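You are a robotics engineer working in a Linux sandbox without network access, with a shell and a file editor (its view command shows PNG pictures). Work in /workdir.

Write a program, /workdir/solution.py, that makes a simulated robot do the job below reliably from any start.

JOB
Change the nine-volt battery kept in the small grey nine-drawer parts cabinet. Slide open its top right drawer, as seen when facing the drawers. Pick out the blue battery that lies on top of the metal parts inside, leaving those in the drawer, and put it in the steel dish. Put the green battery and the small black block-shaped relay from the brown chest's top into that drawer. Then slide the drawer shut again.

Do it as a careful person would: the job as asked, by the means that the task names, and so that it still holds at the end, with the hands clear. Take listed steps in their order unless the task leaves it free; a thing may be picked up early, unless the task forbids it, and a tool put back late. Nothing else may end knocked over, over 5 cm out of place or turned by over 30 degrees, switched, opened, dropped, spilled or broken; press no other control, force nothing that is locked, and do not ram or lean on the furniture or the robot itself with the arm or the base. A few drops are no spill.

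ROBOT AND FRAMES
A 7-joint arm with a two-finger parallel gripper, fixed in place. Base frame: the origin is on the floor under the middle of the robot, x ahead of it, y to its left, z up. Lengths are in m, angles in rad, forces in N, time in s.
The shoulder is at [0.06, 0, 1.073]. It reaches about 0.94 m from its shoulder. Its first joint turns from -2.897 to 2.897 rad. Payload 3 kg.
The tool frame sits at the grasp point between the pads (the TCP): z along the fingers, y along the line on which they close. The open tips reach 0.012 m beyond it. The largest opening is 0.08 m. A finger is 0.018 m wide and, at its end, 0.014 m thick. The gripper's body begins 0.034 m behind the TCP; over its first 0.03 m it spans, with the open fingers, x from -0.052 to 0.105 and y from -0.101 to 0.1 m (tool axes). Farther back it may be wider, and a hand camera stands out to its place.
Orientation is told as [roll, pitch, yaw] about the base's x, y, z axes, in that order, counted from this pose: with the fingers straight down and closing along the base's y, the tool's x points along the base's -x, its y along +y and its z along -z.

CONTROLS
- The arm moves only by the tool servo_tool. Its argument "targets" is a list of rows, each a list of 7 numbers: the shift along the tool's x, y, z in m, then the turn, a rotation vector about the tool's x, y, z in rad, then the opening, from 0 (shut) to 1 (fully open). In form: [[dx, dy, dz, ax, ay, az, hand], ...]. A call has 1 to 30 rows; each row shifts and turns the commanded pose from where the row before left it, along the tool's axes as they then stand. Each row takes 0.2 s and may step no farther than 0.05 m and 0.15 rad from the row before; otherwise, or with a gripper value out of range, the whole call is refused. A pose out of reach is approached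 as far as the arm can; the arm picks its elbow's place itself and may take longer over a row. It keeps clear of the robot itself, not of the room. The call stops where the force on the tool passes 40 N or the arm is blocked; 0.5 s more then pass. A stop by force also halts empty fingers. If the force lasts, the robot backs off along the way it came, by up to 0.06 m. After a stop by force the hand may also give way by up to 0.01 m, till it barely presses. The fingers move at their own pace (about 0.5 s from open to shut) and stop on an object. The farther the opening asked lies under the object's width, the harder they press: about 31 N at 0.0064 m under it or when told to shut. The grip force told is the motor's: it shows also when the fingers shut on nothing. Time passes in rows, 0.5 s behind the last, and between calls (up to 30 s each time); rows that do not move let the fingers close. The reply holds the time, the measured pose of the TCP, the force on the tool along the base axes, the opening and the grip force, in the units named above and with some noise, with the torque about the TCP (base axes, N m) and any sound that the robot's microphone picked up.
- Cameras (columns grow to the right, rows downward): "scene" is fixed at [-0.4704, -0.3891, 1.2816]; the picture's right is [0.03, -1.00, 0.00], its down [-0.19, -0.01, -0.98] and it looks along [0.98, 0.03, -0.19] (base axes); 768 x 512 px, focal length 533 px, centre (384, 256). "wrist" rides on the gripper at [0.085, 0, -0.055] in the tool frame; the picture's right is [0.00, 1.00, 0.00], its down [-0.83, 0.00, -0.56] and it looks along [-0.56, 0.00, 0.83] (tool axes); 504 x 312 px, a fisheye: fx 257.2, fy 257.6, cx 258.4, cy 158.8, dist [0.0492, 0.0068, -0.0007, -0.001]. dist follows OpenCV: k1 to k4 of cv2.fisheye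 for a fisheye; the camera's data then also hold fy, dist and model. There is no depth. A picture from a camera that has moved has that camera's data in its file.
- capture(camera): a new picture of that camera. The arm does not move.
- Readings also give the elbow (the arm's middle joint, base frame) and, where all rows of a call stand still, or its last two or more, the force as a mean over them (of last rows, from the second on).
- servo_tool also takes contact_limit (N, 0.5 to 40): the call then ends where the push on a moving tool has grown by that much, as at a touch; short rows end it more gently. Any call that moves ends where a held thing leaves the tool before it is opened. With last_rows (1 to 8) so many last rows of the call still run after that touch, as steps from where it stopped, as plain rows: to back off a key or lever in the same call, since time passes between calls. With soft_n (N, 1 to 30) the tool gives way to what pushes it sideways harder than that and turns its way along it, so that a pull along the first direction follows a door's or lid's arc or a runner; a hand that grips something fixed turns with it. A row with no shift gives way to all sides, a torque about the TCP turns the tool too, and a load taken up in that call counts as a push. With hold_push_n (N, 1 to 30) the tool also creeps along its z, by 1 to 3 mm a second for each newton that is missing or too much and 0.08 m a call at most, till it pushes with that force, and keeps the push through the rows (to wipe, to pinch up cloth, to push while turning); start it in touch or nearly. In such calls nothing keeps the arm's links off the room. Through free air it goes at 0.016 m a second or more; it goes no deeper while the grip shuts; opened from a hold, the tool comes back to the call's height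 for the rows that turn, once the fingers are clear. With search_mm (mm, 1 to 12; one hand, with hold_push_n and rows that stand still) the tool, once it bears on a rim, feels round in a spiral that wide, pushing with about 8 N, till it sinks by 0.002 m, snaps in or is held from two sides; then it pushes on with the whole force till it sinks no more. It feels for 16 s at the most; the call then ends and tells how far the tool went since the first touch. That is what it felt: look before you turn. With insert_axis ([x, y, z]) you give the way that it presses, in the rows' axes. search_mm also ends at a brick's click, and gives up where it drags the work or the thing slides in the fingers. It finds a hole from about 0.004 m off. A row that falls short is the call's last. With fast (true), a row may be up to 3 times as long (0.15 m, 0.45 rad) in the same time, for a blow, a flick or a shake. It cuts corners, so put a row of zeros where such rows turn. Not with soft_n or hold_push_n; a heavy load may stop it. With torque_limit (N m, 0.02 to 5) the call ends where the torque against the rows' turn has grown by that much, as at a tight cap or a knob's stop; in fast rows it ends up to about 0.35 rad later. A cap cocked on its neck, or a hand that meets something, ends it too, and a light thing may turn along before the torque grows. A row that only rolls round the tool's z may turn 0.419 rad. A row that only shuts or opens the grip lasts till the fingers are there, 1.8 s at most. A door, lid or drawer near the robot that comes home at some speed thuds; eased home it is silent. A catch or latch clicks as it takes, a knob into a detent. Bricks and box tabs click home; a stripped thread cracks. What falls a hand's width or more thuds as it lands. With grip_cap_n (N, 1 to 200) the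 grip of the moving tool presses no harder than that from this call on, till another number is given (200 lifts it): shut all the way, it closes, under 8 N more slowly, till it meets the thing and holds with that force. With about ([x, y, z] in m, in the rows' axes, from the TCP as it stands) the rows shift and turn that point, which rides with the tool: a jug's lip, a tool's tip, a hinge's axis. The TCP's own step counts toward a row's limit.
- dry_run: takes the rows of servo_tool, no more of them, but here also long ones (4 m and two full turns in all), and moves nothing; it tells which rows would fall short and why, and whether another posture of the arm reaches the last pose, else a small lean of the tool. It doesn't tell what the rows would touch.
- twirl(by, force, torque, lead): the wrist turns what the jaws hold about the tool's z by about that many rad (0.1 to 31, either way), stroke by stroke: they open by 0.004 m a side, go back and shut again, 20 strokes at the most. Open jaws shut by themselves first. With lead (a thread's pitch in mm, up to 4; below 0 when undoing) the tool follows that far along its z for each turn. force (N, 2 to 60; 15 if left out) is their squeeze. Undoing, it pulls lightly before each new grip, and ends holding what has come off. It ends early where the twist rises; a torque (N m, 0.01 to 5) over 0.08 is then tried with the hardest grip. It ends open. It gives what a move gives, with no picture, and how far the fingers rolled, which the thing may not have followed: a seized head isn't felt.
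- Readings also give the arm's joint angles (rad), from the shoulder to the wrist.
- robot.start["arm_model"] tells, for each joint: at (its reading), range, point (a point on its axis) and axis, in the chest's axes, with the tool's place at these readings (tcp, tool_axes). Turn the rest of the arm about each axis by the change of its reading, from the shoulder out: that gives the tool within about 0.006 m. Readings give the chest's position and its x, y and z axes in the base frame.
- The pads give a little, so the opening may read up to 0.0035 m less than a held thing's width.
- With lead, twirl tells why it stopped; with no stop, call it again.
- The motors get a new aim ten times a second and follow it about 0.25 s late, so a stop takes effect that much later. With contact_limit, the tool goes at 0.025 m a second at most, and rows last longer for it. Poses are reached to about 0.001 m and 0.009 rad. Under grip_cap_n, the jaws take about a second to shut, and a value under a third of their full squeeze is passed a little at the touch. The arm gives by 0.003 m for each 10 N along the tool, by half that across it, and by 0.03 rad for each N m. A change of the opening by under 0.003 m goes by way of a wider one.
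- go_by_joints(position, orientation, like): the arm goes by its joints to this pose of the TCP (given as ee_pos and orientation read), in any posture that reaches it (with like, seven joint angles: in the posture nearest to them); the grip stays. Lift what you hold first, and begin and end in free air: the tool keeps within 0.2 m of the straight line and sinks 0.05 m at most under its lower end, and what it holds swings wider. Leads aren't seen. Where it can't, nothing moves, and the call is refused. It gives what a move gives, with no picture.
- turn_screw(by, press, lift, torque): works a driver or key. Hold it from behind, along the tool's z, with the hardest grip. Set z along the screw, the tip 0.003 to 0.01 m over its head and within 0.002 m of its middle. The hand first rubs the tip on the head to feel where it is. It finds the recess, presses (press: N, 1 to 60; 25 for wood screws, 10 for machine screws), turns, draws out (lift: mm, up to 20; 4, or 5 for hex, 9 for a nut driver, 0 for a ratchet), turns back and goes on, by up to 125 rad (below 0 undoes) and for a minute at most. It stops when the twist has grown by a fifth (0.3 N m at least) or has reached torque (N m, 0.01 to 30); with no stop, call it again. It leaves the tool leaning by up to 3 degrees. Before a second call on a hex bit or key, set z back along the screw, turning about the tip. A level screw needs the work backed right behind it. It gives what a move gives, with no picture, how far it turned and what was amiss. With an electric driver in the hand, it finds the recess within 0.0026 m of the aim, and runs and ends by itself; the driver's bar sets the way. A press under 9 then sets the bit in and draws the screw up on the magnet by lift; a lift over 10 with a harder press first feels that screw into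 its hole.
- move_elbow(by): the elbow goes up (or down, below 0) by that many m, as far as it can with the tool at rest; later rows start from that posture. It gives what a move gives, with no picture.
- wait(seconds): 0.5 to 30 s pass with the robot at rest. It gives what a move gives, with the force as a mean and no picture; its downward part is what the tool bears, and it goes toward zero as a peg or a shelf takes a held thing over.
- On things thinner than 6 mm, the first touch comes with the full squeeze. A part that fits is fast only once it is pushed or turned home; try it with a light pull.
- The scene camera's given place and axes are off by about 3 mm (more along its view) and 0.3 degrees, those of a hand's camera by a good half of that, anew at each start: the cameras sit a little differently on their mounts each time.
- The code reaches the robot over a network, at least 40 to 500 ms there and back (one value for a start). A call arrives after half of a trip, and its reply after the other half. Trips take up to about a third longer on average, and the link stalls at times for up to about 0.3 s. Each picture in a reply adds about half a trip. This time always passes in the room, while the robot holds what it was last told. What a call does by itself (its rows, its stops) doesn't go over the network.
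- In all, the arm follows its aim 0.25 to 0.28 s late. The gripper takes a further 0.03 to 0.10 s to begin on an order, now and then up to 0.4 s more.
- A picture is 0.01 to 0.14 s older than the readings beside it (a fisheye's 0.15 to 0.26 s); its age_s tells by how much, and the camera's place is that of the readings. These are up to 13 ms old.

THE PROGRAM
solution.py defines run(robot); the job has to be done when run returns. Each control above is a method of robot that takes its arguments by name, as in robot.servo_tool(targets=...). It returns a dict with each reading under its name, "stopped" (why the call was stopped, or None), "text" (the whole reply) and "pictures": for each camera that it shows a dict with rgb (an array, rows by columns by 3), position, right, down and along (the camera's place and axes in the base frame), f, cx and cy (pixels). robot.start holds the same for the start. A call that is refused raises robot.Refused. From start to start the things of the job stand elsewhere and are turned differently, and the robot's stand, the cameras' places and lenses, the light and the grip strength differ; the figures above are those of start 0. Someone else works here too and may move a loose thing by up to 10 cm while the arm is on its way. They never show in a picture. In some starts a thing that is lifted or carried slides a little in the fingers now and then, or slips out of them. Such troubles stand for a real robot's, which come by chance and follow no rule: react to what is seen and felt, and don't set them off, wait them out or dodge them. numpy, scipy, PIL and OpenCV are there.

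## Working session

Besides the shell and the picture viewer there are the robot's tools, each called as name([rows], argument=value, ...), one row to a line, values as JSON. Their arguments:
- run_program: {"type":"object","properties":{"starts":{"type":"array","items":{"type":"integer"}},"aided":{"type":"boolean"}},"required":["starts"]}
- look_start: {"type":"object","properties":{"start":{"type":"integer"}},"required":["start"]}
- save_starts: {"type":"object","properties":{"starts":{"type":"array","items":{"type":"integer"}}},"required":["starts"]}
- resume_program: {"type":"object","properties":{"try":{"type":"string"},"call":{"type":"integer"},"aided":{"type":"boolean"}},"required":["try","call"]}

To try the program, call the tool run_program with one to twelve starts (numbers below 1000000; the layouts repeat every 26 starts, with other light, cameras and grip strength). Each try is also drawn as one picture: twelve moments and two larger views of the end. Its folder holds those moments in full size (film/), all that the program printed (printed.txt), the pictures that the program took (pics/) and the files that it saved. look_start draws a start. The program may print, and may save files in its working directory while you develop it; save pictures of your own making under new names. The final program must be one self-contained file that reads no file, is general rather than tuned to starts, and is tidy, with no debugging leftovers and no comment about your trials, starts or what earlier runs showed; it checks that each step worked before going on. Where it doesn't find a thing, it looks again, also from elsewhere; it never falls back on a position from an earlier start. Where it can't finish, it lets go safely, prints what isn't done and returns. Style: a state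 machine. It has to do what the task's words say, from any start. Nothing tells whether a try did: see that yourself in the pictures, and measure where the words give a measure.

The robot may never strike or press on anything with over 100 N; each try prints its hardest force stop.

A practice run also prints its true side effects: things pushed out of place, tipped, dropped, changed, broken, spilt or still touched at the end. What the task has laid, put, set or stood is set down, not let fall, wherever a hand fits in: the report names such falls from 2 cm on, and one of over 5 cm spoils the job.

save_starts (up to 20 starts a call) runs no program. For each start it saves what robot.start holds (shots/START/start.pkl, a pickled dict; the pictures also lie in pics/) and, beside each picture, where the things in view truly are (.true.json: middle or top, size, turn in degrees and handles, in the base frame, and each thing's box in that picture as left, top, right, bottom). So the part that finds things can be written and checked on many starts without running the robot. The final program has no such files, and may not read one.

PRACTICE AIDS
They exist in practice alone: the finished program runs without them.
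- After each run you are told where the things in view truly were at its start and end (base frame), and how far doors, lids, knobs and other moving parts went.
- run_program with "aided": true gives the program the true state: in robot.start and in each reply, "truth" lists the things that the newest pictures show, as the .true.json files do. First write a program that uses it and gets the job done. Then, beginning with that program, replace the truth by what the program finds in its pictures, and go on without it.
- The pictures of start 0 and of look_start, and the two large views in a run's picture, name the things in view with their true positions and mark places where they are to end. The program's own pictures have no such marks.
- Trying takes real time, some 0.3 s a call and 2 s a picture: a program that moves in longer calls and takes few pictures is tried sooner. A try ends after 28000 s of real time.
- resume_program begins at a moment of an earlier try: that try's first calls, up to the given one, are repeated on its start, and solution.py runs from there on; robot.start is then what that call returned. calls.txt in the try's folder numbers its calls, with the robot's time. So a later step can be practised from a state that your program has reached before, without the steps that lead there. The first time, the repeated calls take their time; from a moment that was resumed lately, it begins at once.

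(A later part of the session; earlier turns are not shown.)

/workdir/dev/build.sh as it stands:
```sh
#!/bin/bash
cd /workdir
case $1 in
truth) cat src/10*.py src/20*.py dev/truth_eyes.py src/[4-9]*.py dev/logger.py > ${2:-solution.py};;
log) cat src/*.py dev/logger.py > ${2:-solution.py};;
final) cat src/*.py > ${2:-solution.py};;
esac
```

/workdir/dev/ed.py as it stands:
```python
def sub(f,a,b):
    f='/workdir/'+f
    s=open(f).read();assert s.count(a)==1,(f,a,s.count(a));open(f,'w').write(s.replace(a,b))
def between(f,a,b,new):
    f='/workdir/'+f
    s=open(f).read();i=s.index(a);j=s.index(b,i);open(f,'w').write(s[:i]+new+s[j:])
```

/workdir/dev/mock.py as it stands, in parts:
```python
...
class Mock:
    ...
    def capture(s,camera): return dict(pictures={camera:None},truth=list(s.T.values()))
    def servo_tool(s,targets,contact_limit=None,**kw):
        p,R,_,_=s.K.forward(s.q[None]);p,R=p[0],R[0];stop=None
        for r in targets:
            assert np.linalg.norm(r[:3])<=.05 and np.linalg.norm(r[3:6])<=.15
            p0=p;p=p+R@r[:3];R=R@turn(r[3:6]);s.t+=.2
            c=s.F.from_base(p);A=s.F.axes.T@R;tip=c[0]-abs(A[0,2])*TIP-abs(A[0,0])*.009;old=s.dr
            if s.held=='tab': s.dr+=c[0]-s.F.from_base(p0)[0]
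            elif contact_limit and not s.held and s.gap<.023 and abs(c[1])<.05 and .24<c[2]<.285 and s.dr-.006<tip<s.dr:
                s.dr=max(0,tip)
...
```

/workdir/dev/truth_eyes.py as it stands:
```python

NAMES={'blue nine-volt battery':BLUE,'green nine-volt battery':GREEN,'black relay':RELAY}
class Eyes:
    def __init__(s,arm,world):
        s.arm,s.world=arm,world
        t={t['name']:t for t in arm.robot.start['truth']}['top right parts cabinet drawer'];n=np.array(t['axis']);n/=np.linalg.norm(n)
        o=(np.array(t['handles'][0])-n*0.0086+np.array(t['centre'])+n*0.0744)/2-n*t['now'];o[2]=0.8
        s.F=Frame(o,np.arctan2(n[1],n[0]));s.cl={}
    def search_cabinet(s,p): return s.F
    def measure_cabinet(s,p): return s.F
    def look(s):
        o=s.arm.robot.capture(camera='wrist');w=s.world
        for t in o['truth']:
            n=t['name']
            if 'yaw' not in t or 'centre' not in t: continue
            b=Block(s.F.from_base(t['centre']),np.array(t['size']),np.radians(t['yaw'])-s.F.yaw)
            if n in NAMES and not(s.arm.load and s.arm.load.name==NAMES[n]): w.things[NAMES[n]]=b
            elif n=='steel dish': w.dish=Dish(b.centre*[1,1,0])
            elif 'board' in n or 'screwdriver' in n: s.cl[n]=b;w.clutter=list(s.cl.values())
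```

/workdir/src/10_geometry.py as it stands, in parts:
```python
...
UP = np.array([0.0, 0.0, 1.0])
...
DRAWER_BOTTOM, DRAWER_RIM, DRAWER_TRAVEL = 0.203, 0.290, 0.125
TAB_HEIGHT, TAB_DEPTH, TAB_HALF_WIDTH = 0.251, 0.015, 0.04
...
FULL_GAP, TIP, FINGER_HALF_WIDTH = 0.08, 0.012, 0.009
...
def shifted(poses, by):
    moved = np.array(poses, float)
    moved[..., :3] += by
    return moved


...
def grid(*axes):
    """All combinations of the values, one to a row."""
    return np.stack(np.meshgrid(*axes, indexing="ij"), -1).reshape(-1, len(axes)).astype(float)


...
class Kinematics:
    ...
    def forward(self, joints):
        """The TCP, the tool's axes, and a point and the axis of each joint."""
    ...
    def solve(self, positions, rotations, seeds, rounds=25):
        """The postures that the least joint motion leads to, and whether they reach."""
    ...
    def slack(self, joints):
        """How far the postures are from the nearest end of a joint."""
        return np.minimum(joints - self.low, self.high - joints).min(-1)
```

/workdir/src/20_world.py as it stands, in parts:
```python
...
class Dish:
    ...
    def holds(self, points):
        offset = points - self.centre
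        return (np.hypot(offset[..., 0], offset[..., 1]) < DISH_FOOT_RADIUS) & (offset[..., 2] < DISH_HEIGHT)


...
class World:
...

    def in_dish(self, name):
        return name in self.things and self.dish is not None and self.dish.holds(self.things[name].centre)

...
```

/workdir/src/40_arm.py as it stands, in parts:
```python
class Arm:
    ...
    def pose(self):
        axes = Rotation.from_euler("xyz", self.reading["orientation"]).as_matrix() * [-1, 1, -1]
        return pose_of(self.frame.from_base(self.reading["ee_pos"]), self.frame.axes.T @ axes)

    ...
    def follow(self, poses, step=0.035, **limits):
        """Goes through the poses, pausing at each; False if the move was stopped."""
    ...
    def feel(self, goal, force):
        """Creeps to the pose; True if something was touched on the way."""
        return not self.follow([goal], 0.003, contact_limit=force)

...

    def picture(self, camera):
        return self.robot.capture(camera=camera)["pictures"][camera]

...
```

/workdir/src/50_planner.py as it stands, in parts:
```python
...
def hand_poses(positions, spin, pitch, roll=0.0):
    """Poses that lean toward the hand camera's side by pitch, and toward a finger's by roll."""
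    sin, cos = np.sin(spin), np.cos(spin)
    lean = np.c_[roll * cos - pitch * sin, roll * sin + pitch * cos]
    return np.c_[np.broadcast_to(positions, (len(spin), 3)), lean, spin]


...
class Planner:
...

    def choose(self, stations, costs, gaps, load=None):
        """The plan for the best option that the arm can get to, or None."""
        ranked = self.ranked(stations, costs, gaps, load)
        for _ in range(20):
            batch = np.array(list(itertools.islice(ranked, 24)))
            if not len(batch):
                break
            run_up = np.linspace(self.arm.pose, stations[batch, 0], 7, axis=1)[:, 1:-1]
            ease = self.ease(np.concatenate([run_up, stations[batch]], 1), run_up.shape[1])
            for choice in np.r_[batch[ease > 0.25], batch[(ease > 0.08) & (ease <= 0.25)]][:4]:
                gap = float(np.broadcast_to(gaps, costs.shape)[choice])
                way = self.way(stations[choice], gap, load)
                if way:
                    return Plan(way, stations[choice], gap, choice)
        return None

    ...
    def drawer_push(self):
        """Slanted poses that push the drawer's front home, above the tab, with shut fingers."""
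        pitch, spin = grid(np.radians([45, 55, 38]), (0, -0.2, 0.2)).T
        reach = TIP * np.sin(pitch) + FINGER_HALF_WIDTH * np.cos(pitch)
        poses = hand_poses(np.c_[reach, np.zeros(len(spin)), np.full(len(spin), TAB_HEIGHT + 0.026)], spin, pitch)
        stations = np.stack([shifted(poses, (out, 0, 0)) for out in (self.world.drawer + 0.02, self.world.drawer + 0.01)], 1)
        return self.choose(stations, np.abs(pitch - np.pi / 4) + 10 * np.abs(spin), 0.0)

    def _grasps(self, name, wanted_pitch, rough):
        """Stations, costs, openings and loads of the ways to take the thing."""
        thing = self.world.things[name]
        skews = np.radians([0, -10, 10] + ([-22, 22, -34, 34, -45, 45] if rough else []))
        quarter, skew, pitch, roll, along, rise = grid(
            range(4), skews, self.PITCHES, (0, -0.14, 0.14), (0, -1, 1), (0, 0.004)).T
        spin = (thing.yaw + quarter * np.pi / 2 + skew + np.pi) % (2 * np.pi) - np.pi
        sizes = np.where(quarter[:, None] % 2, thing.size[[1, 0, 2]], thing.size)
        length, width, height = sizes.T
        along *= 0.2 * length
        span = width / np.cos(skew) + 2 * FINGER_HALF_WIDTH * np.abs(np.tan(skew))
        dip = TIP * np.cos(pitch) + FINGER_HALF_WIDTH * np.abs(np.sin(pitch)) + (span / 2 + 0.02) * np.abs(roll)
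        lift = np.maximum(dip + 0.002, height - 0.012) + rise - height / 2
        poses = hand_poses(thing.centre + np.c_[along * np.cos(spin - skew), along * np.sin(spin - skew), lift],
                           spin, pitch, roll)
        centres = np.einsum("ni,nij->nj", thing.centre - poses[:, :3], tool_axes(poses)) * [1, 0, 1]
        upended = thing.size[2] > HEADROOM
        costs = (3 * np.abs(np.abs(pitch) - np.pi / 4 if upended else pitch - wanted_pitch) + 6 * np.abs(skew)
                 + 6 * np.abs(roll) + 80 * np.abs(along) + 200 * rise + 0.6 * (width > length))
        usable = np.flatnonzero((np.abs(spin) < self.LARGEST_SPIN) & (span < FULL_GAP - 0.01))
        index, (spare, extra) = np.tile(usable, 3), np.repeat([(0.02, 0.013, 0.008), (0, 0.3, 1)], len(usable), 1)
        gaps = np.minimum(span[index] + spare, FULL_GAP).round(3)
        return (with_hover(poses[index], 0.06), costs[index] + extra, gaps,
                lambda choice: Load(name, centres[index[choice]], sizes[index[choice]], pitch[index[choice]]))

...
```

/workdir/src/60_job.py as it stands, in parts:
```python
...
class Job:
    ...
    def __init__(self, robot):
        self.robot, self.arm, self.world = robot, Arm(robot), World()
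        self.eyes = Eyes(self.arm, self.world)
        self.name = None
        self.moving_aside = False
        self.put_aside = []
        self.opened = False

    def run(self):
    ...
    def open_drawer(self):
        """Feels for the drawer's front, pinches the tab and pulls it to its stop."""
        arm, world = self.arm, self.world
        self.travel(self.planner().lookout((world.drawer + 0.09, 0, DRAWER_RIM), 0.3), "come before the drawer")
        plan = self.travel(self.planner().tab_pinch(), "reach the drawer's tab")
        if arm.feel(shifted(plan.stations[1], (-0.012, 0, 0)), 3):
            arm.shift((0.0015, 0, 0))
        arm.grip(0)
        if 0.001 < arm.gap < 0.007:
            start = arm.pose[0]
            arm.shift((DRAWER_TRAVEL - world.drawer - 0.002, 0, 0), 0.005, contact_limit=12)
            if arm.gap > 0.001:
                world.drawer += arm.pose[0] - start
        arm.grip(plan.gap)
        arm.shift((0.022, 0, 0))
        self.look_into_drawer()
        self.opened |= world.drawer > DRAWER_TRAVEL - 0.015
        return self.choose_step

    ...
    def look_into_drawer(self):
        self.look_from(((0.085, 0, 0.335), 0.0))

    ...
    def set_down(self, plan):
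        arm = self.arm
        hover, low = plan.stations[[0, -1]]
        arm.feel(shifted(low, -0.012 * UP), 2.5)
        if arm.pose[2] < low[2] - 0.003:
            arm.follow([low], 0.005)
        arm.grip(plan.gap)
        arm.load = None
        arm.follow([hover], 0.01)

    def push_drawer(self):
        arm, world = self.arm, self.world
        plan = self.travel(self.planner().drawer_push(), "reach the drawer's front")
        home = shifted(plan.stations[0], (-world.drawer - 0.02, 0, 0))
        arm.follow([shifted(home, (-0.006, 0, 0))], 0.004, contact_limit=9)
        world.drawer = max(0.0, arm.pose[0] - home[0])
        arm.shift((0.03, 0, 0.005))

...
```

View /workdir/dev/m1.png

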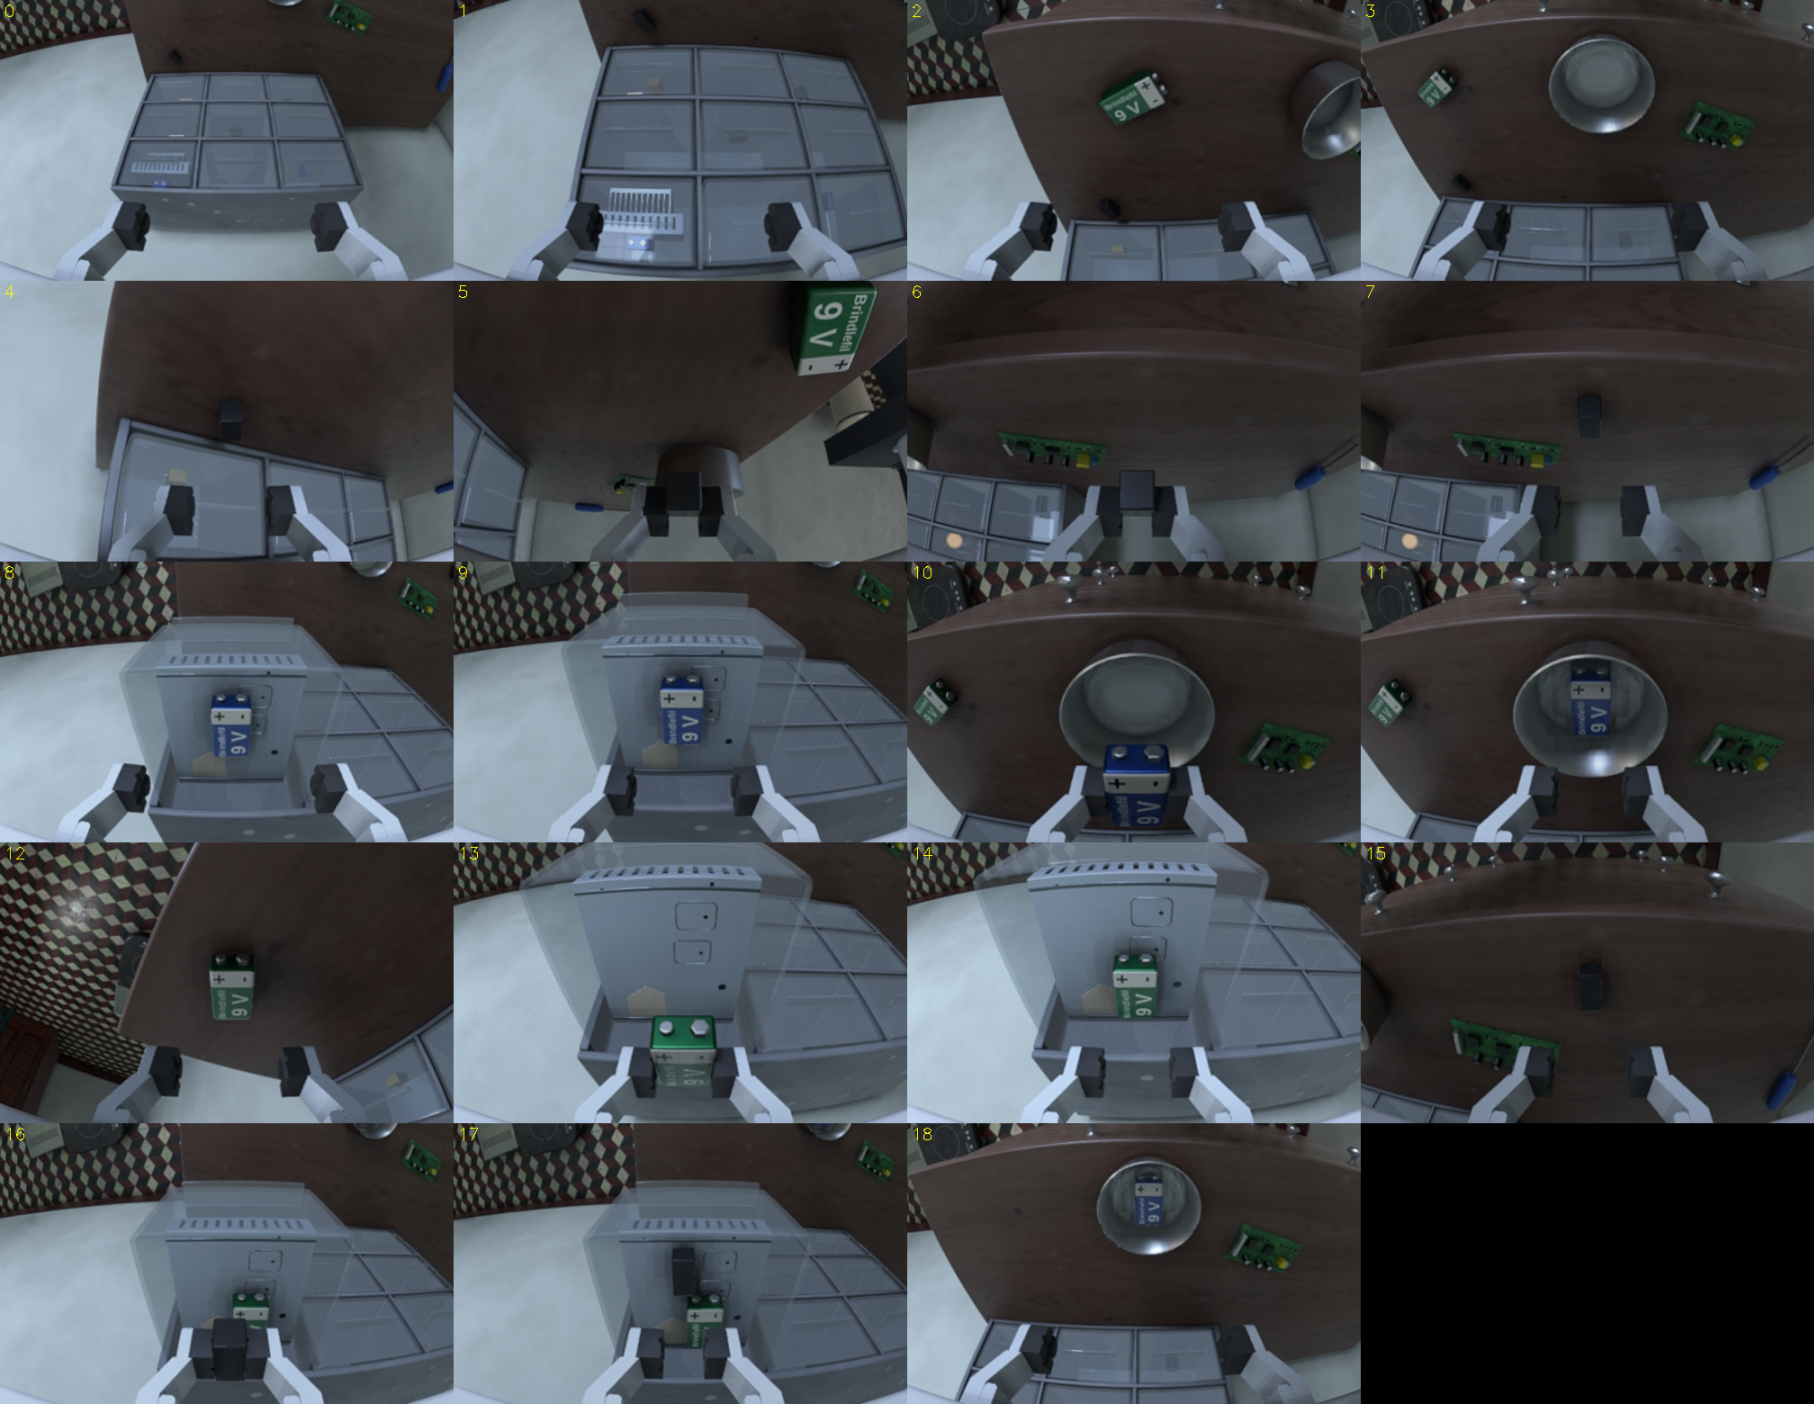

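```bash
cd /workdir/dev && cat > e1.py <<'E'
from ed import *
P='src/50_planner.py'
sub(P,'''    def choose(self, stations, costs, gaps, load=None):
        """The plan for the best option that the arm can get to, or None."""
        ranked = self.ranked(stations, costs, gaps, load)''','''    def choose(self, stations, costs, gaps, load=None, pushing=False):
        """The plan for the best option that the arm can get to, or None."""
        ranked = self.ranked(stations[:, :1] if pushing else stations, costs, gaps, load)''')
between(P,"        pitch, spin = grid(np.radians([45, 55, 38])","    def _grasps",'''        pitch, spin = grid(np.radians(np.arange(15, 60, 5)), (0, -0.2, 0.2)).T
        reach = TIP * np.sin(pitch) + FINGER_HALF_WIDTH * np.cos(pitch)
        poses = hand_poses(np.c_[reach, np.zeros(len(spin)), np.full(len(spin), TAB_HEIGHT + 0.026)], spin, pitch)
        stations = np.stack([shifted(poses, (out, 0, 0)) for out in np.linspace(self.world.drawer + 0.02, 0, 4)], 1)
        return self.choose(stations, np.abs(pitch - 0.6) + 10 * np.abs(spin), 0.0, pushing=True)

''')
sub('src/20_world.py','''    def in_dish(self, name):''','''    def slide_drawer(self, out):
        """Notes how far the drawer is out; the things in it have gone along."""
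        for name in filter(self.in_drawer, self.things):
            self.things[name].centre[0] += out - self.drawer
        self.drawer = out

    def in_dish(self, name):''')
sub('src/40_arm.py','''    def picture(self, camera):''','''    def raise_elbow(self):
        self.reading = self.robot.move_elbow(by=0.3)

    def picture(self, camera):''')
J='src/60_job.py'
sub(J,'''"come before the drawer")
''','''"come before the drawer")
        arm.raise_elbow()
''')
sub(J,"world.drawer += arm.pose[0] - start","world.slide_drawer(world.drawer + arm.pose[0] - start)")
sub(J,'''        self.look_into_drawer()
        self.opened |= world.drawer > DRAWER_TRAVEL - 0.015
''','''        self.look_into_drawer()
        arm.raise_elbow()
''')
sub(J,"        self.opened = False\n","")
sub(J,"home = shifted(plan.stations[0], (-world.drawer - 0.02, 0, 0))","home = plan.stations[-1]")
sub(J,"world.drawer = max(0.0, arm.pose[0] - home[0])","world.slide_drawer(max(0.0, arm.pose[0] - home[0]))")
sub(J,'''        arm.feel(shifted(low, -0.012 * UP), 2.5)
        if arm.pose[2] < low[2] - 0.003:
            arm.follow([low], 0.005)
''','''        into_dish = self.world.dish and self.world.dish.holds(low[:3] * [1, 1, 0])
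        arm.feel(low if into_dish else shifted(low, -0.008 * UP), 2.5)
''')
E
python e1.py && (python mock.py 0 13 a > /tmp/a.txt & python mock.py 13 26 b > /tmp/b.txt; wait; cat /tmp/a.txt /tmp/b.txt | cut -c1-200) && ./build.sh truth
```

```text
Traceback (most recent call last):
  File "/workdir/dev/mock.py", line 58, in <module>
    with contextlib.redirect_stdout(b): sol.run(m)
                                        ~~~~~~~^^^
  File "/tmp/mocka/sol.py", line 947, in run
    try: job.run()
         ~~~~~~~^^
  File "/tmp/mocka/sol.py", line 681, in run
    state = state()
  File "/tmp/mocka/sol.py", line 935, in g
    r=f(self,*a,**k)
  File "/tmp/mocka/sol.py", line 739, in open_drawer
    arm.raise_elbow()
    ~~~~~~~~~~~~~~~^^
  File "/tmp/mocka/sol.py", line 389, in raise_elbow
    self.reading = self.robot.move_elbow(by=0.3)
                   ~~~~~~~~~~~~~~~~~~~~~^^^^^^^^
  File "/tmp/mocka/sol.py", line 918, in f
    o=getattr(s.r,k)(**kw);s.n+=1;a=s.job.arm
      ~~~~~~~^^^^^^^
AttributeError: 'Mock' object has no attribute 'move_elbow'
Traceback (most recent call last):
  File "/workdir/dev/mock.py", line 58, in <module>
    with contextlib.redirect_stdout(b): sol.run(m)
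                                        ~~~~~~~^^^
  File "/tmp/mockb/sol.py", line 947, in run
    try: job.run()
         ~~~~~~~^^
  File "/tmp/mockb/sol.py", line 681, in run
    state = state()
  File "/tmp/mockb/sol.py", line 935, in g
    r=f(self,*a,**k)
  File "/tmp/mockb/sol.py", line 739, in open_drawer
    arm.raise_elbow()
    ~~~~~~~~~~~~~~~^^
  File "/tmp/mockb/sol.py", line 389, in raise_elbow
    self.reading = self.robot.move_elbow(by=0.3)
                   ~~~~~~~~~~~~~~~~~~~~~^^^^^^^^
  File "/tmp/mockb/sol.py", line 918, in f
    o=getattr(s.r,k)(**kw);s.n+=1;a=s.job.arm
      ~~~~~~~^^^^^^^
AttributeError: 'Mock' object has no attribute 'move_elbow'
```

```bash
cd /workdir/dev && python - <<'E'
from ed import *
sub('dev/mock.py','''    def servo_tool(''','''    def move_elbow(s,by):
        p,R,_,_=s.K.forward(s.q[None])
        for _ in range(100):
            t,_,P,A=s.K.forward(s.q[None]);n=np.linalg.svd(np.c_[np.cross(A[0],t-P[0]),A[0]].T)[2][-1]
            q,ok=s.K.solve(np.r_[p,p],np.r_[R,R],np.array([s.q+.05*n,s.q-.05*n]));z=s.K.forward(q)[2][:,3,2]*ok*(s.K.slack(q)>.1)
            if z.max()<P[0,3,2]+2e-4:break
            s.q=q[z.argmax()]
        return s.servo_tool([])
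    def servo_tool(''')
E
(python mock.py 0 13 a > /tmp/a.txt & python mock.py 13 26 b > /tmp/b.txt; wait; cat /tmp/a.txt /tmp/b.txt | cut -c1-200) && ./build.sh truth
```

```text
0 Done.  t102 cpu4 sl0.33 el1.27 tab35/-55 blu(l0 s0 w26) >(l0 s-15 z8) gre(l28 s-26 w26) bla(l0 s-91 w14)
1 Done.  t93 cpu4 sl0.41 el1.28 tab-35/55 blu(l0 s-0 w26) >(l0 s0 z8) gre(l0 s-24 w48) bla(l28 s20 w14)
2 Done.  t117 cpu4 sl0.33 el1.26 bla(l28 s31 w14) tab40/-50 blu(l0 s-0 w26) >(l0 s-0 z8) gre(l10 s-59 w26) bla(l0 s-0 w14)
3 Done.  t104 cpu5 sl0.42 el1.20 tab35/-55 blu(l0 s0 w26) >(l10 s0 z8) gre(l0 s67 w26) bla(l28 s53 w14)
4 Done.  t97 cpu3 sl0.31 el1.31 tab35/-55 blu(l0 s-0 w26) >(l0 s-0 z8) gre(l0 s4 w48) bla(l13 s-103 w14)
5 Done.  t121 cpu4 sl0.36 el1.19 gre(l20 s-15 w48) tab-40/50 blu(l0 s-0 w26) >(l0 s-15 z8) gre(l0 s90 w26) bla(l0 s114 w14)
6 Done.  t114 cpu7 sl0.41 el1.24 bla(l0 s2 w14) tab50/-40 blu(l0 s0 w26) >(l0 s0 z8) gre(l36 s70 w26) bla(l10 s0 w14)
7 Stopped: the arm has no way to put the green battery down. Stopped: the arm t64 cpu6 sl0.09 el1.25 tab25/-65 blu(l20 s0 w26) >(l40 s0 z20) gre(l13 s103 w26)
8 Done.  t120 cpu12 sl0.16 el1.25 bla(l22 s39 w14) tab-40/50 blu(l0 s0 w26) >(l10 s-15 z8) gre(l46 s129 w48) bla(l0 s23 w14)
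9 Done.  t106 cpu4 sl0.32 el1.26 tab40/-50 blu(l0 s0 w26) >(l0 s-45 z8) gre(l0 s130 w26) bla(l0 s69 w14)
10 Done.  t102 cpu3 sl0.48 el1.24 tab-40/50 blu(l10 s0 w26) >(l10 s0 z8) gre(l0 s133 w26) bla(l0 s48 w14)
11 Done.  t117 cpu5 sl0.09 el1.17 gre(l0 s-8 w48) tab-40/50 blu(l0 s0 w26) >(l0 s0 z8) gre(l0 s0 w48) bla(l36 s67 w28)
12 Done.  t114 cpu4 sl0.51 el1.11 bla(l20 s9 w14) tab50/-40 blu(l0 s0 w26) >(l0 s-30 z8) gre(l10 s-36 w26) bla(l0 s0 w14)
13 Done.  t99 cpu6 sl0.50 el1.29 tab50/-40 blu(l0 s0 w26) >(l29 s-30 z18) gre(l0 s56 w26) bla(l10 s-94 w14)
14 Done.  t91 cpu3 sl0.48 el1.32 tab55/-35 blu(l0 s0 w26) >(l0 s0 z8) gre(l0 s-9 w26) bla(l8 s-13 w14)
15 Done.  t96 cpu4 sl0.39 el1.29 tab50/-40 blu(l10 s-0 w26) >(l20 s0 z12) gre(l0 s56 w26) bla(l0 s39 w14)
16 Done.  t97 cpu3 sl0.39 el1.30 tab40/-50 blu(l0 s0 w26) >(l0 s0 z8) gre(l0 s-19 w26) bla(l28 s-39 w14)
17 Done.  t109 cpu5 sl0.12 el1.33 gre(l13 s-36 w26) tab-35/55 blu(l0 s-0 w26) >(l0 s0 z8) gre(l10 s-11 w26) bla(l0 s-11 w28)
18 Done.  t96 cpu4 sl0.52 el1.28 tab40/-50 blu(l10 s0 w26) >(l10 s0 z8) gre(l0 s25 w26) bla(l28 s14 w14)
19 Done.  t99 cpu4 sl0.59 el1.20 tab-40/50 blu(l0 s0 w26) >(l0 s0 z8) gre(l13 s-60 w26) bla(l0 s85 w14)
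20 Done.  t102 cpu4 sl0.57 el1.26 tab45/-45 blu(l0 s0 w26) >(l0 s0 z8) gre(l10 s137 w48) bla(l0 s4 w28)
21 Done.  t109 cpu5 sl0.59 el1.26 gre(l10 s4 w26) tab45/-45 blu(l10 s0 w26) >(l20 s0 z12) gre(l0 s0 w26) bla(l20 s-1 w14)
22 Done.  t98 cpu4 sl0.34 el1.28 tab50/-40 blu(l0 s0 w26) >(l0 s0 z8) gre(l0 s120 w26) bla(l28 s-30 w28)
23 Done.  t96 cpu4 sl0.68 el1.17 tab45/-45 blu(l0 s0 w26) >(l0 s-30 z8) gre(l22 s23 w48) bla(l0 s-42 w28)
24 Done.  t113 cpu3 sl0.39 el1.29 bla(l0 s18 w14) tab35/-55 blu(l8 s-0 w26) >(l0 s-0 z4) gre(l10 s21 w26) bla(l0 s0 w14)
25 Done.  t98 cpu4 sl0.65 el1.24 tab-40/50 blu(l28 s0 w26) >(l28 s-30 z12) gre(l0 s62 w26) bla(l13 s-15 w28)
```

run_program(starts=[0,3,5,8,11,13,17,22], aided=true)

```text
start 0: the program ran to its end; ended at 147 s after 67 calls; force stops 0; side effects: none; picture: runs/006_start0/film.png
truly, at the start (base frame, m): top right parts cabinet drawer middle [0.414, -0.696, 1.032], slid to 0.0 (shut 0.0, open 0.125); blue nine-volt battery middle [0.4, -0.683, 1.067], turned 135.0 degrees; steel dish middle [0.62, -0.322, 0.82], turned 33.0 degrees; green nine-volt battery middle [0.31, -0.557, 0.808], turned -71.0 degrees; top right parts cabinet drawer inside top [0.415, -0.697, 1.006], turned -135.0 degrees; black relay middle [0.327, -0.306, 0.808], turned 44.0 degrees
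truly, at the end (base frame, m): top right parts cabinet drawer middle [0.414, -0.696, 1.032], slid to -0.0 (shut 0.0, open 0.125); blue nine-volt battery middle [0.619, -0.321, 0.812], turned 117.0 degrees; steel dish middle [0.62, -0.322, 0.82], turned 34.0 degrees; green nine-volt battery middle [0.419, -0.691, 1.067], turned -45.0 degrees; black relay middle [0.368, -0.689, 1.066], turned -180.0 degrees; small green circuit board middle [0.509, -0.283, 0.806], turned -150.0 degrees; middle left parts cabinet drawer middle [0.597, -0.513, 0.935], slid to 0.0 (shut 0.0, open 0.125); blue electrolytic capacitor middle [0.598, -0.514, 1.019], turned 165.0 degrees; middle middle parts cabinet drawer middle [0.506, -0.605, 0.935], slid to 0.0 (shut 0.0, open 0.125); top left parts cabinet drawer middle [0.597, -0.513, 1.032], slid to 0.0 (shut 0.0, open 0.125); top middle parts cabinet drawer middle [0.506, -0.605, 1.032], slid to 0.0 (shut 0.0, open 0.125); green ring choke middle [0.507, -0.606, 0.915], turned 155.0 degrees; bottom left parts cabinet drawer middle [0.597, -0.513, 0.838], slid to 0.0 (shut 0.0, open 0.125); bottom middle parts cabinet drawer middle [0.506, -0.605, 0.838], slid to 0.0 (shut 0.0, open 0.125); black electrolytic capacitor middle [0.598, -0.514, 0.827], turned 135.0 degrees; middle right parts cabinet drawer middle [0.414, -0.696, 0.935], slid to 0.0 (shut 0.0, open 0.125)
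truly, parts that move: top right parts cabinet drawer slides from 0 (shut) to 125 (open) mm: 0 at the start, 0 to 120.6 on the way, -0 at the end; top middle parts cabinet drawer slides from 0 (shut) to 125 (open) mm: 0 at the start, 0 to 0 on the way, 0 at the end; top left parts cabinet drawer slides from 0 (shut) to 125 (open) mm: 0 at the start, 0 to 0 on the way, 0 at the end; middle middle parts cabinet drawer slides from 0 (shut) to 125 (open) mm: 0 at the start, 0 to 0 on the way, 0 at the end; middle right parts cabinet drawer slides from 0 (shut) to 125 (open) mm: 0 at the start, 0 to 0 on the way, 0 at the end; middle left parts cabinet drawer slides from 0 (shut) to 125 (open) mm: 0 at the start, 0 to 0 on the way, 0 at the end; bottom right parts cabinet drawer slides from 0 (shut) to 125 (open) mm: 0 at the start, 0 to 0 on the way, 0 at the end; bottom middle parts cabinet drawer slides from 0 (shut) to 125 (open) mm: 0 at the start, 0 to 0 on the way, 0 at the end
Done.

start 3: the program ran to its end; ended at 161 s after 68 calls; force stops 0; side effects: none; picture: runs/006_start3/film.png
truly, at the start (base frame, m): top right parts cabinet drawer middle [0.414, -0.696, 1.032], slid to 0.0 (shut 0.0, open 0.125); blue nine-volt battery middle [0.4, -0.683, 1.067], turned 135.0 degrees; steel dish middle [0.429, -0.476, 0.82], turned -59.0 degrees; green nine-volt battery middle [0.285, -0.373, 0.808], turned -158.0 degrees; top right parts cabinet drawer inside top [0.415, -0.697, 1.006], turned -135.0 degrees; black relay middle [0.246, -0.61, 0.808], turned -172.0 degrees
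truly, at the end (base frame, m): top right parts cabinet drawer middle [0.414, -0.696, 1.032], slid to -0.0 (shut 0.0, open 0.125); blue nine-volt battery middle [0.428, -0.476, 0.812], turned 136.0 degrees; steel dish middle [0.429, -0.476, 0.82], turned -59.0 degrees; green nine-volt battery middle [0.427, -0.701, 1.067], turned 135.0 degrees; top right parts cabinet drawer inside top [0.415, -0.697, 1.006], turned -135.0 degrees; black relay middle [0.381, -0.673, 1.066], turned 135.0 degrees; small green circuit board middle [0.509, -0.283, 0.806], turned -150.0 degrees; middle left parts cabinet drawer middle [0.597, -0.513, 0.935], slid to 0.0 (shut 0.0, open 0.125); middle middle parts cabinet drawer middle [0.506, -0.605, 0.935], slid to 0.0 (shut 0.0, open 0.125); blue electrolytic capacitor middle [0.598, -0.514, 1.019], turned 165.0 degrees; top left parts cabinet drawer middle [0.597, -0.513, 1.032], slid to 0.0 (shut 0.0, open 0.125); top middle parts cabinet drawer middle [0.506, -0.605, 1.032], slid to 0.0 (shut 0.0, open 0.125); green ring choke middle [0.507, -0.606, 0.915], turned 155.0 degrees; bottom left parts cabinet drawer middle [0.597, -0.513, 0.838], slid to 0.0 (shut 0.0, open 0.125); bottom middle parts cabinet drawer middle [0.506, -0.605, 0.838], slid to 0.0 (shut 0.0, open 0.125); black electrolytic capacitor middle [0.598, -0.514, 0.827], turned 135.0 degrees
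truly, parts that move: top right parts cabinet drawer slides from 0 (shut) to 125 (open) mm: 0 at the start, 0 to 121.9 on the way, -0 at the end; top middle parts cabinet drawer slides from 0 (shut) to 125 (open) mm: 0 at the start, 0 to 0 on the way, 0 at the end; top left parts cabinet drawer slides from 0 (shut) to 125 (open) mm: 0 at the start, 0 to 0 on the way, 0 at the end; middle middle parts cabinet drawer slides from 0 (shut) to 125 (open) mm: 0 at the start, 0 to 0 on the way, 0 at the end; middle right parts cabinet drawer slides from 0 (shut) to 125 (open) mm: 0 at the start, 0 to 0 on the way, 0 at the end; middle left parts cabinet drawer slides from 0 (shut) to 125 (open) mm: 0 at the start, 0 to 0 on the way, 0 at the end; bottom right parts cabinet drawer slides from 0 (shut) to 125 (open) mm: 0 at the start, 0 to 0 on the way, 0 at the end; bottom middle parts cabinet drawer slides from 0 (shut) to 125 (open) mm: 0 at the start, 0 to 0 on the way, 0 at the end
Done.

start 5: the program ran to its end; ended at 165 s after 81 calls; force stops 0; side effects: none; picture: runs/006_start5/film.png
truly, at the start (base frame, m): top right parts cabinet drawer middle [0.484, 0.697, 1.032], slid to 0.0 (shut 0.0, open 0.125); blue nine-volt battery middle [0.478, 0.69, 1.067], turned -135.0 degrees; steel dish middle [0.233, 0.602, 0.82], turned 25.0 degrees; green nine-volt battery middle [0.334, 0.661, 0.808], turned -60.0 degrees; top right parts cabinet drawer inside top [0.485, 0.698, 1.006], turned -45.0 degrees; black relay middle [0.265, 0.49, 0.808], turned 159.0 degrees
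truly, at the end (base frame, m): blue nine-volt battery middle [0.232, 0.602, 0.812], turned -151.0 degrees; steel dish middle [0.233, 0.603, 0.82], turned 26.0 degrees; small green circuit board middle [0.071, 0.792, 0.806], turned -60.0 degrees; middle left parts cabinet drawer middle [0.301, 0.88, 0.935], slid to 0.0 (shut 0.0, open 0.125); middle middle parts cabinet drawer middle [0.392, 0.788, 0.935], slid to 0.0 (shut 0.0, open 0.125); blue electrolytic capacitor middle [0.302, 0.881, 1.019], turned -105.0 degrees; top left parts cabinet drawer middle [0.301, 0.88, 1.032], slid to 0.0 (shut 0.0, open 0.125); top middle parts cabinet drawer middle [0.392, 0.788, 1.032], slid to 0.0 (shut 0.0, open 0.125); green ring choke middle [0.394, 0.789, 0.915], turned -115.0 degrees; bottom left parts cabinet drawer middle [0.301, 0.88, 0.838], slid to 0.0 (shut 0.0, open 0.125); bottom middle parts cabinet drawer middle [0.392, 0.788, 0.838], slid to 0.0 (shut 0.0, open 0.125); black electrolytic capacitor middle [0.302, 0.881, 0.827], turned -135.0 degrees; middle right parts cabinet drawer middle [0.484, 0.697, 0.935], slid to 0.0 (shut 0.0, open 0.125); bottom right parts cabinet drawer middle [0.484, 0.697, 0.838], slid to 0.0 (shut 0.0, open 0.125); top brown chest drawer middle [0.095, 0.816, 0.642], slid to 0.0 (shut 0.0, open 0.343); yellow film capacitor middle [0.485, 0.698, 0.819], turned -125.0 degrees
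truly, parts that move: top right parts cabinet drawer slides from 0 (shut) to 125 (open) mm: 0 at the start, 0 to 124 on the way, -0 at the end; top middle parts cabinet drawer slides from 0 (shut) to 125 (open) mm: 0 at the start, 0 to 0 on the way, 0 at the end; top left parts cabinet drawer slides from 0 (shut) to 125 (open) mm: 0 at the start, 0 to 0 on the way, 0 at the end; middle middle parts cabinet drawer slides from 0 (shut) to 125 (open) mm: 0 at the start, 0 to 0 on the way, 0 at the end; middle right parts cabinet drawer slides from 0 (shut) to 125 (open) mm: 0 at the start, 0 to 0 on the way, 0 at the end; middle left parts cabinet drawer slides from 0 (shut) to 125 (open) mm: 0 at the start, 0 to 0 on the way, 0 at the end; bottom right parts cabinet drawer slides from 0 (shut) to 125 (open) mm: 0 at the start, 0 to 0 on the way, 0 at the end; bottom middle parts cabinet drawer slides from 0 (shut) to 125 (open) mm: 0 at the start, 0 to 0 on the way, 0 at the end
Done.

start 8: the program ran to its end; ended at 81 s after 39 calls; force stops 0; side effects: none; picture: runs/006_start8/film.png
truly, at the start (base frame, m): top right parts cabinet drawer middle [0.413, 0.485, 1.032], slid to 0.0 (shut 0.0, open 0.125); blue nine-volt battery middle [0.409, 0.48, 1.067], turned -135.0 degrees; steel dish middle [0.071, 0.688, 0.82], turned -73.0 degrees; green nine-volt battery middle [0.23, 0.444, 0.808], turned 94.0 degrees; black relay middle [0.205, 0.496, 0.808], turned -74.0 degrees; aluminium power unit middle [0.423, 0.494, 1.047], turned -45.0 degrees; finned heat sink middle [0.423, 0.494, 1.021], turned -135.0 degrees; top middle parts cabinet drawer middle [0.322, 0.576, 1.032], slid to 0.0 (shut 0.0, open 0.125)
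truly, at the end (base frame, m): top right parts cabinet drawer middle [0.328, 0.399, 1.032], slid to 0.121 (shut 0.0, open 0.125); blue nine-volt battery middle [0.324, 0.395, 1.067], turned -135.0 degrees; steel dish middle [0.071, 0.688, 0.82], turned -73.0 degrees; green nine-volt battery middle [0.23, 0.444, 0.808], turned 94.0 degrees; top right parts cabinet drawer inside top [0.329, 0.4, 1.006], turned -45.0 degrees; black relay middle [0.121, 0.476, 0.808], turned -135.0 degrees; aluminium power unit middle [0.337, 0.408, 1.047], turned -45.0 degrees; finned heat sink middle [0.337, 0.408, 1.021], turned -135.0 degrees; top middle parts cabinet drawer middle [0.322, 0.576, 1.032], slid to 0.0 (shut 0.0, open 0.125); middle right parts cabinet drawer middle [0.413, 0.485, 0.935], slid to 0.0 (shut 0.0, open 0.125); middle middle parts cabinet drawer middle [0.322, 0.576, 0.935], slid to 0.0 (shut 0.0, open 0.125); green ring choke middle [0.323, 0.577, 0.915], turned -115.0 degrees; bottom right parts cabinet drawer middle [0.413, 0.485, 0.838], slid to 0.0 (shut 0.0, open 0.125); yellow film capacitor middle [0.414, 0.486, 0.819], turned -125.0 degrees; bottom middle parts cabinet drawer middle [0.322, 0.576, 0.838], slid to 0.0 (shut 0.0, open 0.125); top left parts cabinet drawer middle [0.23, 0.668, 1.032], slid to 0.0 (shut 0.0, open 0.125)
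truly, parts that move: top right parts cabinet drawer slides from 0 (shut) to 125 (open) mm: 0 at the start, 0 to 121 on the way, 121 at the end; top middle parts cabinet drawer slides from 0 (shut) to 125 (open) mm: 0 at the start, 0 to 0 on the way, 0 at the end; top left parts cabinet drawer slides from 0 (shut) to 125 (open) mm: 0 at the start, 0 to 0 on the way, 0 at the end; middle middle parts cabinet drawer slides from 0 (shut) to 125 (open) mm: 0 at the start, 0 to 0 on the way, 0 at the end; middle right parts cabinet drawer slides from 0 (shut) to 125 (open) mm: 0 at the start, 0 to 0 on the way, 0 at the end; middle left parts cabinet drawer slides from 0 (shut) to 125 (open) mm: 0 at the start, 0 to 0 on the way, 0 at the end; bottom right parts cabinet drawer slides from 0 (shut) to 125 (open) mm: 0 at the start, 0 to 0 on the way, 0 at the end; bottom middle parts cabinet drawer slides from 0 (shut) to 125 (open) mm: 0 at the start, 0 to 0 on the way, 0 at the end
Stopped: the hand has no room to take the blue battery.
Stopped: the arm has no way to move clear.
Not done: the blue battery isn't in the dish; the green battery isn't in the drawer; the relay isn't in the drawer; the drawer isn't shut.

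start 11: the program ran to its end; ended at 172 s after 81 calls; force stops 0; side effects: none; picture: runs/006_start11/film.png
truly, at the start (base frame, m): top right parts cabinet drawer middle [0.484, 0.626, 1.032], slid to 0.0 (shut 0.0, open 0.125); blue nine-volt battery middle [0.471, 0.613, 1.067], turned -135.0 degrees; steel dish middle [0.214, 0.614, 0.82], turned 48.0 degrees; green nine-volt battery middle [0.326, 0.561, 0.808], turned -53.0 degrees; black relay middle [0.377, 0.487, 0.808], turned -158.0 degrees
truly, at the end (base frame, m): blue nine-volt battery middle [0.215, 0.614, 0.812], turned -135.0 degrees; steel dish middle [0.215, 0.613, 0.82], turned 49.0 degrees; green nine-volt battery middle [0.484, 0.639, 1.067], turned -135.0 degrees; small green circuit board middle [0.071, 0.721, 0.806], turned -60.0 degrees; middle left parts cabinet drawer middle [0.301, 0.809, 0.935], slid to 0.0 (shut 0.0, open 0.125); middle middle parts cabinet drawer middle [0.392, 0.718, 0.935], slid to 0.0 (shut 0.0, open 0.125); blue electrolytic capacitor middle [0.302, 0.81, 1.019], turned -105.0 degrees; top left parts cabinet drawer middle [0.301, 0.809, 1.032], slid to 0.0 (shut 0.0, open 0.125); top middle parts cabinet drawer middle [0.392, 0.718, 1.032], slid to 0.0 (shut 0.0, open 0.125); green ring choke middle [0.394, 0.719, 0.915], turned -115.0 degrees; bottom left parts cabinet drawer middle [0.301, 0.809, 0.838], slid to 0.0 (shut 0.0, open 0.125); bottom middle parts cabinet drawer middle [0.392, 0.718, 0.838], slid to 0.0 (shut 0.0, open 0.125); black electrolytic capacitor middle [0.302, 0.81, 0.827], turned -135.0 degrees; middle right parts cabinet drawer middle [0.484, 0.626, 0.935], slid to 0.0 (shut 0.0, open 0.125);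 bottom right parts cabinet drawer middle [0.484, 0.626, 0.838], slid to 0.0 (shut 0.0, open 0.125); top brown chest drawer middle [0.095, 0.746, 0.642], slid to 0.0 (shut 0.0, open 0.343)
truly, parts that move: top right parts cabinet drawer slides from 0 (shut) to 125 (open) mm: 0 at the start, 0 to 122.5 on the way, -0 at the end; top middle parts cabinet drawer slides from 0 (shut) to 125 (open) mm: 0 at the start, 0 to 0 on the way, 0 at the end; top left parts cabinet drawer slides from 0 (shut) to 125 (open) mm: 0 at the start, 0 to 0 on the way, 0 at the end; middle middle parts cabinet drawer slides from 0 (shut) to 125 (open) mm: 0 at the start, 0 to 0 on the way, 0 at the end; middle right parts cabinet drawer slides from 0 (shut) to 125 (open) mm: 0 at the start, 0 to 0 on the way, 0 at the end; middle left parts cabinet drawer slides from 0 (shut) to 125 (open) mm: 0 at the start, 0 to 0 on the way, 0 at the end; bottom right parts cabinet drawer slides from 0 (shut) to 125 (open) mm: 0 at the start, 0 to 0 on the way, 0 at the end; bottom middle parts cabinet drawer slides from 0 (shut) to 125 (open) mm: 0 at the start, 0 to 0 on the way, 0 at the end
Done.

start 13: the program ran to its end; ended at 146 s after 66 calls; force stops 0; side effects: none; picture: runs/006_start13/film.png
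truly, at the start (base frame, m): top right parts cabinet drawer middle [0.625, 0.556, 1.032], slid to 0.0 (shut 0.0, open 0.125); blue nine-volt battery middle [0.612, 0.542, 1.067], turned -135.0 degrees; steel dish middle [0.462, 0.518, 0.82], turned 137.0 degrees; green nine-volt battery middle [0.197, 0.53, 0.808], turned 101.0 degrees; black relay middle [0.485, 0.317, 0.808], turned 131.0 degrees
truly, at the end (base frame, m): top right parts cabinet drawer middle [0.625, 0.556, 1.032], slid to -0.0 (shut 0.0, open 0.125); blue nine-volt battery middle [0.459, 0.517, 0.812], turned -164.0 degrees; steel dish middle [0.462, 0.518, 0.82], turned 137.0 degrees; green nine-volt battery middle [0.627, 0.569, 1.067], turned 45.0 degrees; black relay middle [0.611, 0.519, 1.066], turned -120.0 degrees; small green circuit board middle [0.212, 0.651, 0.806], turned -60.0 degrees; middle left parts cabinet drawer middle [0.442, 0.739, 0.935], slid to 0.0 (shut 0.0, open 0.125); middle middle parts cabinet drawer middle [0.534, 0.647, 0.935], slid to 0.0 (shut 0.0, open 0.125); top left parts cabinet drawer middle [0.442, 0.739, 1.032], slid to 0.0 (shut 0.0, open 0.125); green ring choke middle [0.535, 0.648, 0.915], turned -115.0 degrees; top middle parts cabinet drawer middle [0.534, 0.647, 1.032], slid to 0.0 (shut 0.0, open 0.125); bottom left parts cabinet drawer middle [0.442, 0.739, 0.838], slid to 0.0 (shut 0.0, open 0.125); bottom middle parts cabinet drawer middle [0.534, 0.647, 0.838], slid to 0.0 (shut 0.0, open 0.125); black electrolytic capacitor middle [0.443, 0.74, 0.827], turned -135.0 degrees; middle right parts cabinet drawer middle [0.625, 0.556, 0.935], slid to 0.0 (shut 0.0, open 0.125); finned heat sink middle [0.625, 0.555, 1.021], turned -135.0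 degrees
truly, parts that move: top right parts cabinet drawer slides from 0 (shut) to 125 (open) mm: 0 at the start, 0 to 124.8 on the way, -0 at the end; top middle parts cabinet drawer slides from 0 (shut) to 125 (open) mm: 0 at the start, 0 to 0 on the way, 0 at the end; top left parts cabinet drawer slides from 0 (shut) to 125 (open) mm: 0 at the start, 0 to 0 on the way, 0 at the end; middle middle parts cabinet drawer slides from 0 (shut) to 125 (open) mm: 0 at the start, 0 to 0 on the way, 0 at the end; middle right parts cabinet drawer slides from 0 (shut) to 125 (open) mm: 0 at the start, 0 to 0 on the way, 0 at the end; middle left parts cabinet drawer slides from 0 (shut) to 125 (open) mm: 0 at the start, 0 to 0 on the way, 0 at the end; bottom right parts cabinet drawer slides from 0 (shut) to 125 (open) mm: 0 at the start, 0 to 0 on the way, 0 at the end; bottom middle parts cabinet drawer slides from 0 (shut) to 125 (open) mm: 0 at the start, 0 to 0 on the way, 0 at the end
Done.

start 17: the program ran to its end; ended at 292 s after 114 calls; force stops 0; side effects: none; picture: runs/006_start17/film.png
truly, at the start (base frame, m): top right parts cabinet drawer middle [0.342, 0.555, 1.032], slid to 0.0004 (shut 0.0, open 0.125); blue nine-volt battery middle [0.34, 0.552, 1.067], turned -135.0 degrees; steel dish middle [0.047, 0.418, 0.82], turned -67.0 degrees; green nine-volt battery middle [0.222, 0.468, 0.808], turned -1.0 degrees; black relay middle [0.179, 0.318, 0.808], turned -56.0 degrees; aluminium power unit middle [0.349, 0.561, 1.047], turned -45.0 degrees
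truly, at the end (base frame, m): top right parts cabinet drawer middle [0.342, 0.556, 1.032], slid to -0.0 (shut 0.0, open 0.125); blue nine-volt battery middle [0.046, 0.416, 0.812], turned -135.0 degrees; steel dish middle [0.047, 0.418, 0.82], turned -67.0 degrees; green nine-volt battery middle [0.318, 0.531, 1.067], turned -135.0 degrees; small green circuit board middle [-0.071, 0.651, 0.806], turned -60.0 degrees; middle left parts cabinet drawer middle [0.159, 0.739, 0.935], slid to 0.0 (shut 0.0, open 0.125); middle middle parts cabinet drawer middle [0.251, 0.647, 0.935], slid to 0.0 (shut 0.0, open 0.125); blue electrolytic capacitor middle [0.16, 0.74, 1.019], turned -105.0 degrees; top left parts cabinet drawer middle [0.159, 0.739, 1.032], slid to 0.0 (shut 0.0, open 0.125); green ring choke middle [0.252, 0.648, 0.915], turned -115.0 degrees; top middle parts cabinet drawer middle [0.251, 0.647, 1.032], slid to 0.0 (shut 0.0, open 0.125); bottom left parts cabinet drawer middle [0.159, 0.739, 0.838], slid to 0.0 (shut 0.0, open 0.125); bottom middle parts cabinet drawer middle [0.251, 0.647, 0.838], slid to 0.0 (shut 0.0, open 0.125); black electrolytic capacitor middle [0.16, 0.74, 0.827], turned -135.0 degrees; middle right parts cabinet drawer middle [0.342, 0.556, 0.935], slid to 0.0 (shut 0.0, open 0.125); aluminium power unit middle [0.349, 0.562, 1.047], turned -45.0 degrees
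truly, parts that move: top right parts cabinet drawer slides from 0 (shut) to 125 (open) mm: 0.4 at the start, -0 to 122.4 on the way, -0 at the end; top middle parts cabinet drawer slides from 0 (shut) to 125 (open) mm: 0 at the start, 0 to 0 on the way, 0 at the end; top left parts cabinet drawer slides from 0 (shut) to 125 (open) mm: 0 at the start, 0 to 0 on the way, 0 at the end; middle middle parts cabinet drawer slides from 0 (shut) to 125 (open) mm: 0 at the start, 0 to 0 on the way, 0 at the end; middle right parts cabinet drawer slides from 0 (shut) to 125 (open) mm: 0 at the start, 0 to 0 on the way, 0 at the end; middle left parts cabinet drawer slides from 0 (shut) to 125 (open) mm: 0 at the start, 0 to 0 on the way, 0 at the end; bottom right parts cabinet drawer slides from 0 (shut) to 125 (open) mm: 0 at the start, 0 to 0 on the way, 0 at the end; bottom middle parts cabinet drawer slides from 0 (shut) to 125 (open) mm: 0 at the start, 0 to 0 on the way, 0 at the end
Done.

start 22: the program ran to its end; ended at 145 s after 66 calls; force stops 0; side effects: none; picture: runs/006_start22/film.png
truly, at the start (base frame, m): top right parts cabinet drawer middle [0.625, 0.556, 1.032], slid to 0.0 (shut 0.0, open 0.125); blue nine-volt battery middle [0.613, 0.542, 1.067], turned -135.0 degrees; steel dish middle [0.363, 0.558, 0.82], turned 69.0 degrees; green nine-volt battery middle [0.355, 0.397, 0.808], turned -15.0 degrees; black relay middle [0.487, 0.449, 0.808], turned -75.0 degrees
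truly, at the end (base frame, m): top right parts cabinet drawer middle [0.625, 0.556, 1.032], slid to -0.0 (shut 0.0, open 0.125); blue nine-volt battery middle [0.364, 0.559, 0.812], turned -135.0 degrees; steel dish middle [0.363, 0.558, 0.82], turned 69.0 degrees; black relay middle [0.603, 0.52, 1.066], turned -45.0 degrees; small green circuit board middle [0.212, 0.651, 0.806], turned -60.0 degrees; middle left parts cabinet drawer middle [0.442, 0.738, 0.935], slid to 0.0 (shut 0.0, open 0.125); middle middle parts cabinet drawer middle [0.534, 0.647, 0.935], slid to 0.0 (shut 0.0, open 0.125); blue electrolytic capacitor middle [0.443, 0.74, 1.019], turned -105.0 degrees; top left parts cabinet drawer middle [0.442, 0.738, 1.032], slid to 0.0 (shut 0.0, open 0.125); top middle parts cabinet drawer middle [0.534, 0.647, 1.032], slid to 0.0 (shut 0.0, open 0.125); green ring choke middle [0.535, 0.648, 0.915], turned -115.0 degrees; bottom left parts cabinet drawer middle [0.442, 0.738, 0.838], slid to 0.0 (shut 0.0, open 0.125); bottom middle parts cabinet drawer middle [0.534, 0.647, 0.838], slid to 0.0 (shut 0.0, open 0.125); black electrolytic capacitor middle [0.443, 0.74, 0.827], turned -135.0 degrees; middle right parts cabinet drawer middle [0.625, 0.556, 0.935], slid to 0.0 (shut 0.0, open 0.125); finned heat sink middle [0.626, 0.555, 1.021], turned -135.0 degrees
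truly, parts that move: top right parts cabinet drawer slides from 0 (shut) to 125 (open) mm: 0 at the start, 0 to 123.2 on the way, -0 at the end; top middle parts cabinet drawer slides from 0 (shut) to 125 (open) mm: 0 at the start, 0 to 0 on the way, 0 at the end; top left parts cabinet drawer slides from 0 (shut) to 125 (open) mm: 0 at the start, 0 to 0 on the way, 0 at the end; middle middle parts cabinet drawer slides from 0 (shut) to 125 (open) mm: 0 at the start, 0 to 0 on the way, 0 at the end; middle right parts cabinet drawer slides from 0 (shut) to 125 (open) mm: 0 at the start, 0 to 0 on the way, 0 at the end; middle left parts cabinet drawer slides from 0 (shut) to 125 (open) mm: 0 at the start, 0 to 0 on the way, 0 at the end; bottom right parts cabinet drawer slides from 0 (shut) to 125 (open) mm: 0 at the start, 0 to 0 on the way, 0 at the end; bottom middle parts cabinet drawer slides from 0 (shut) to 125 (open) mm: 0 at the start, 0 to 0 on the way, 0 at the end
Done.
```

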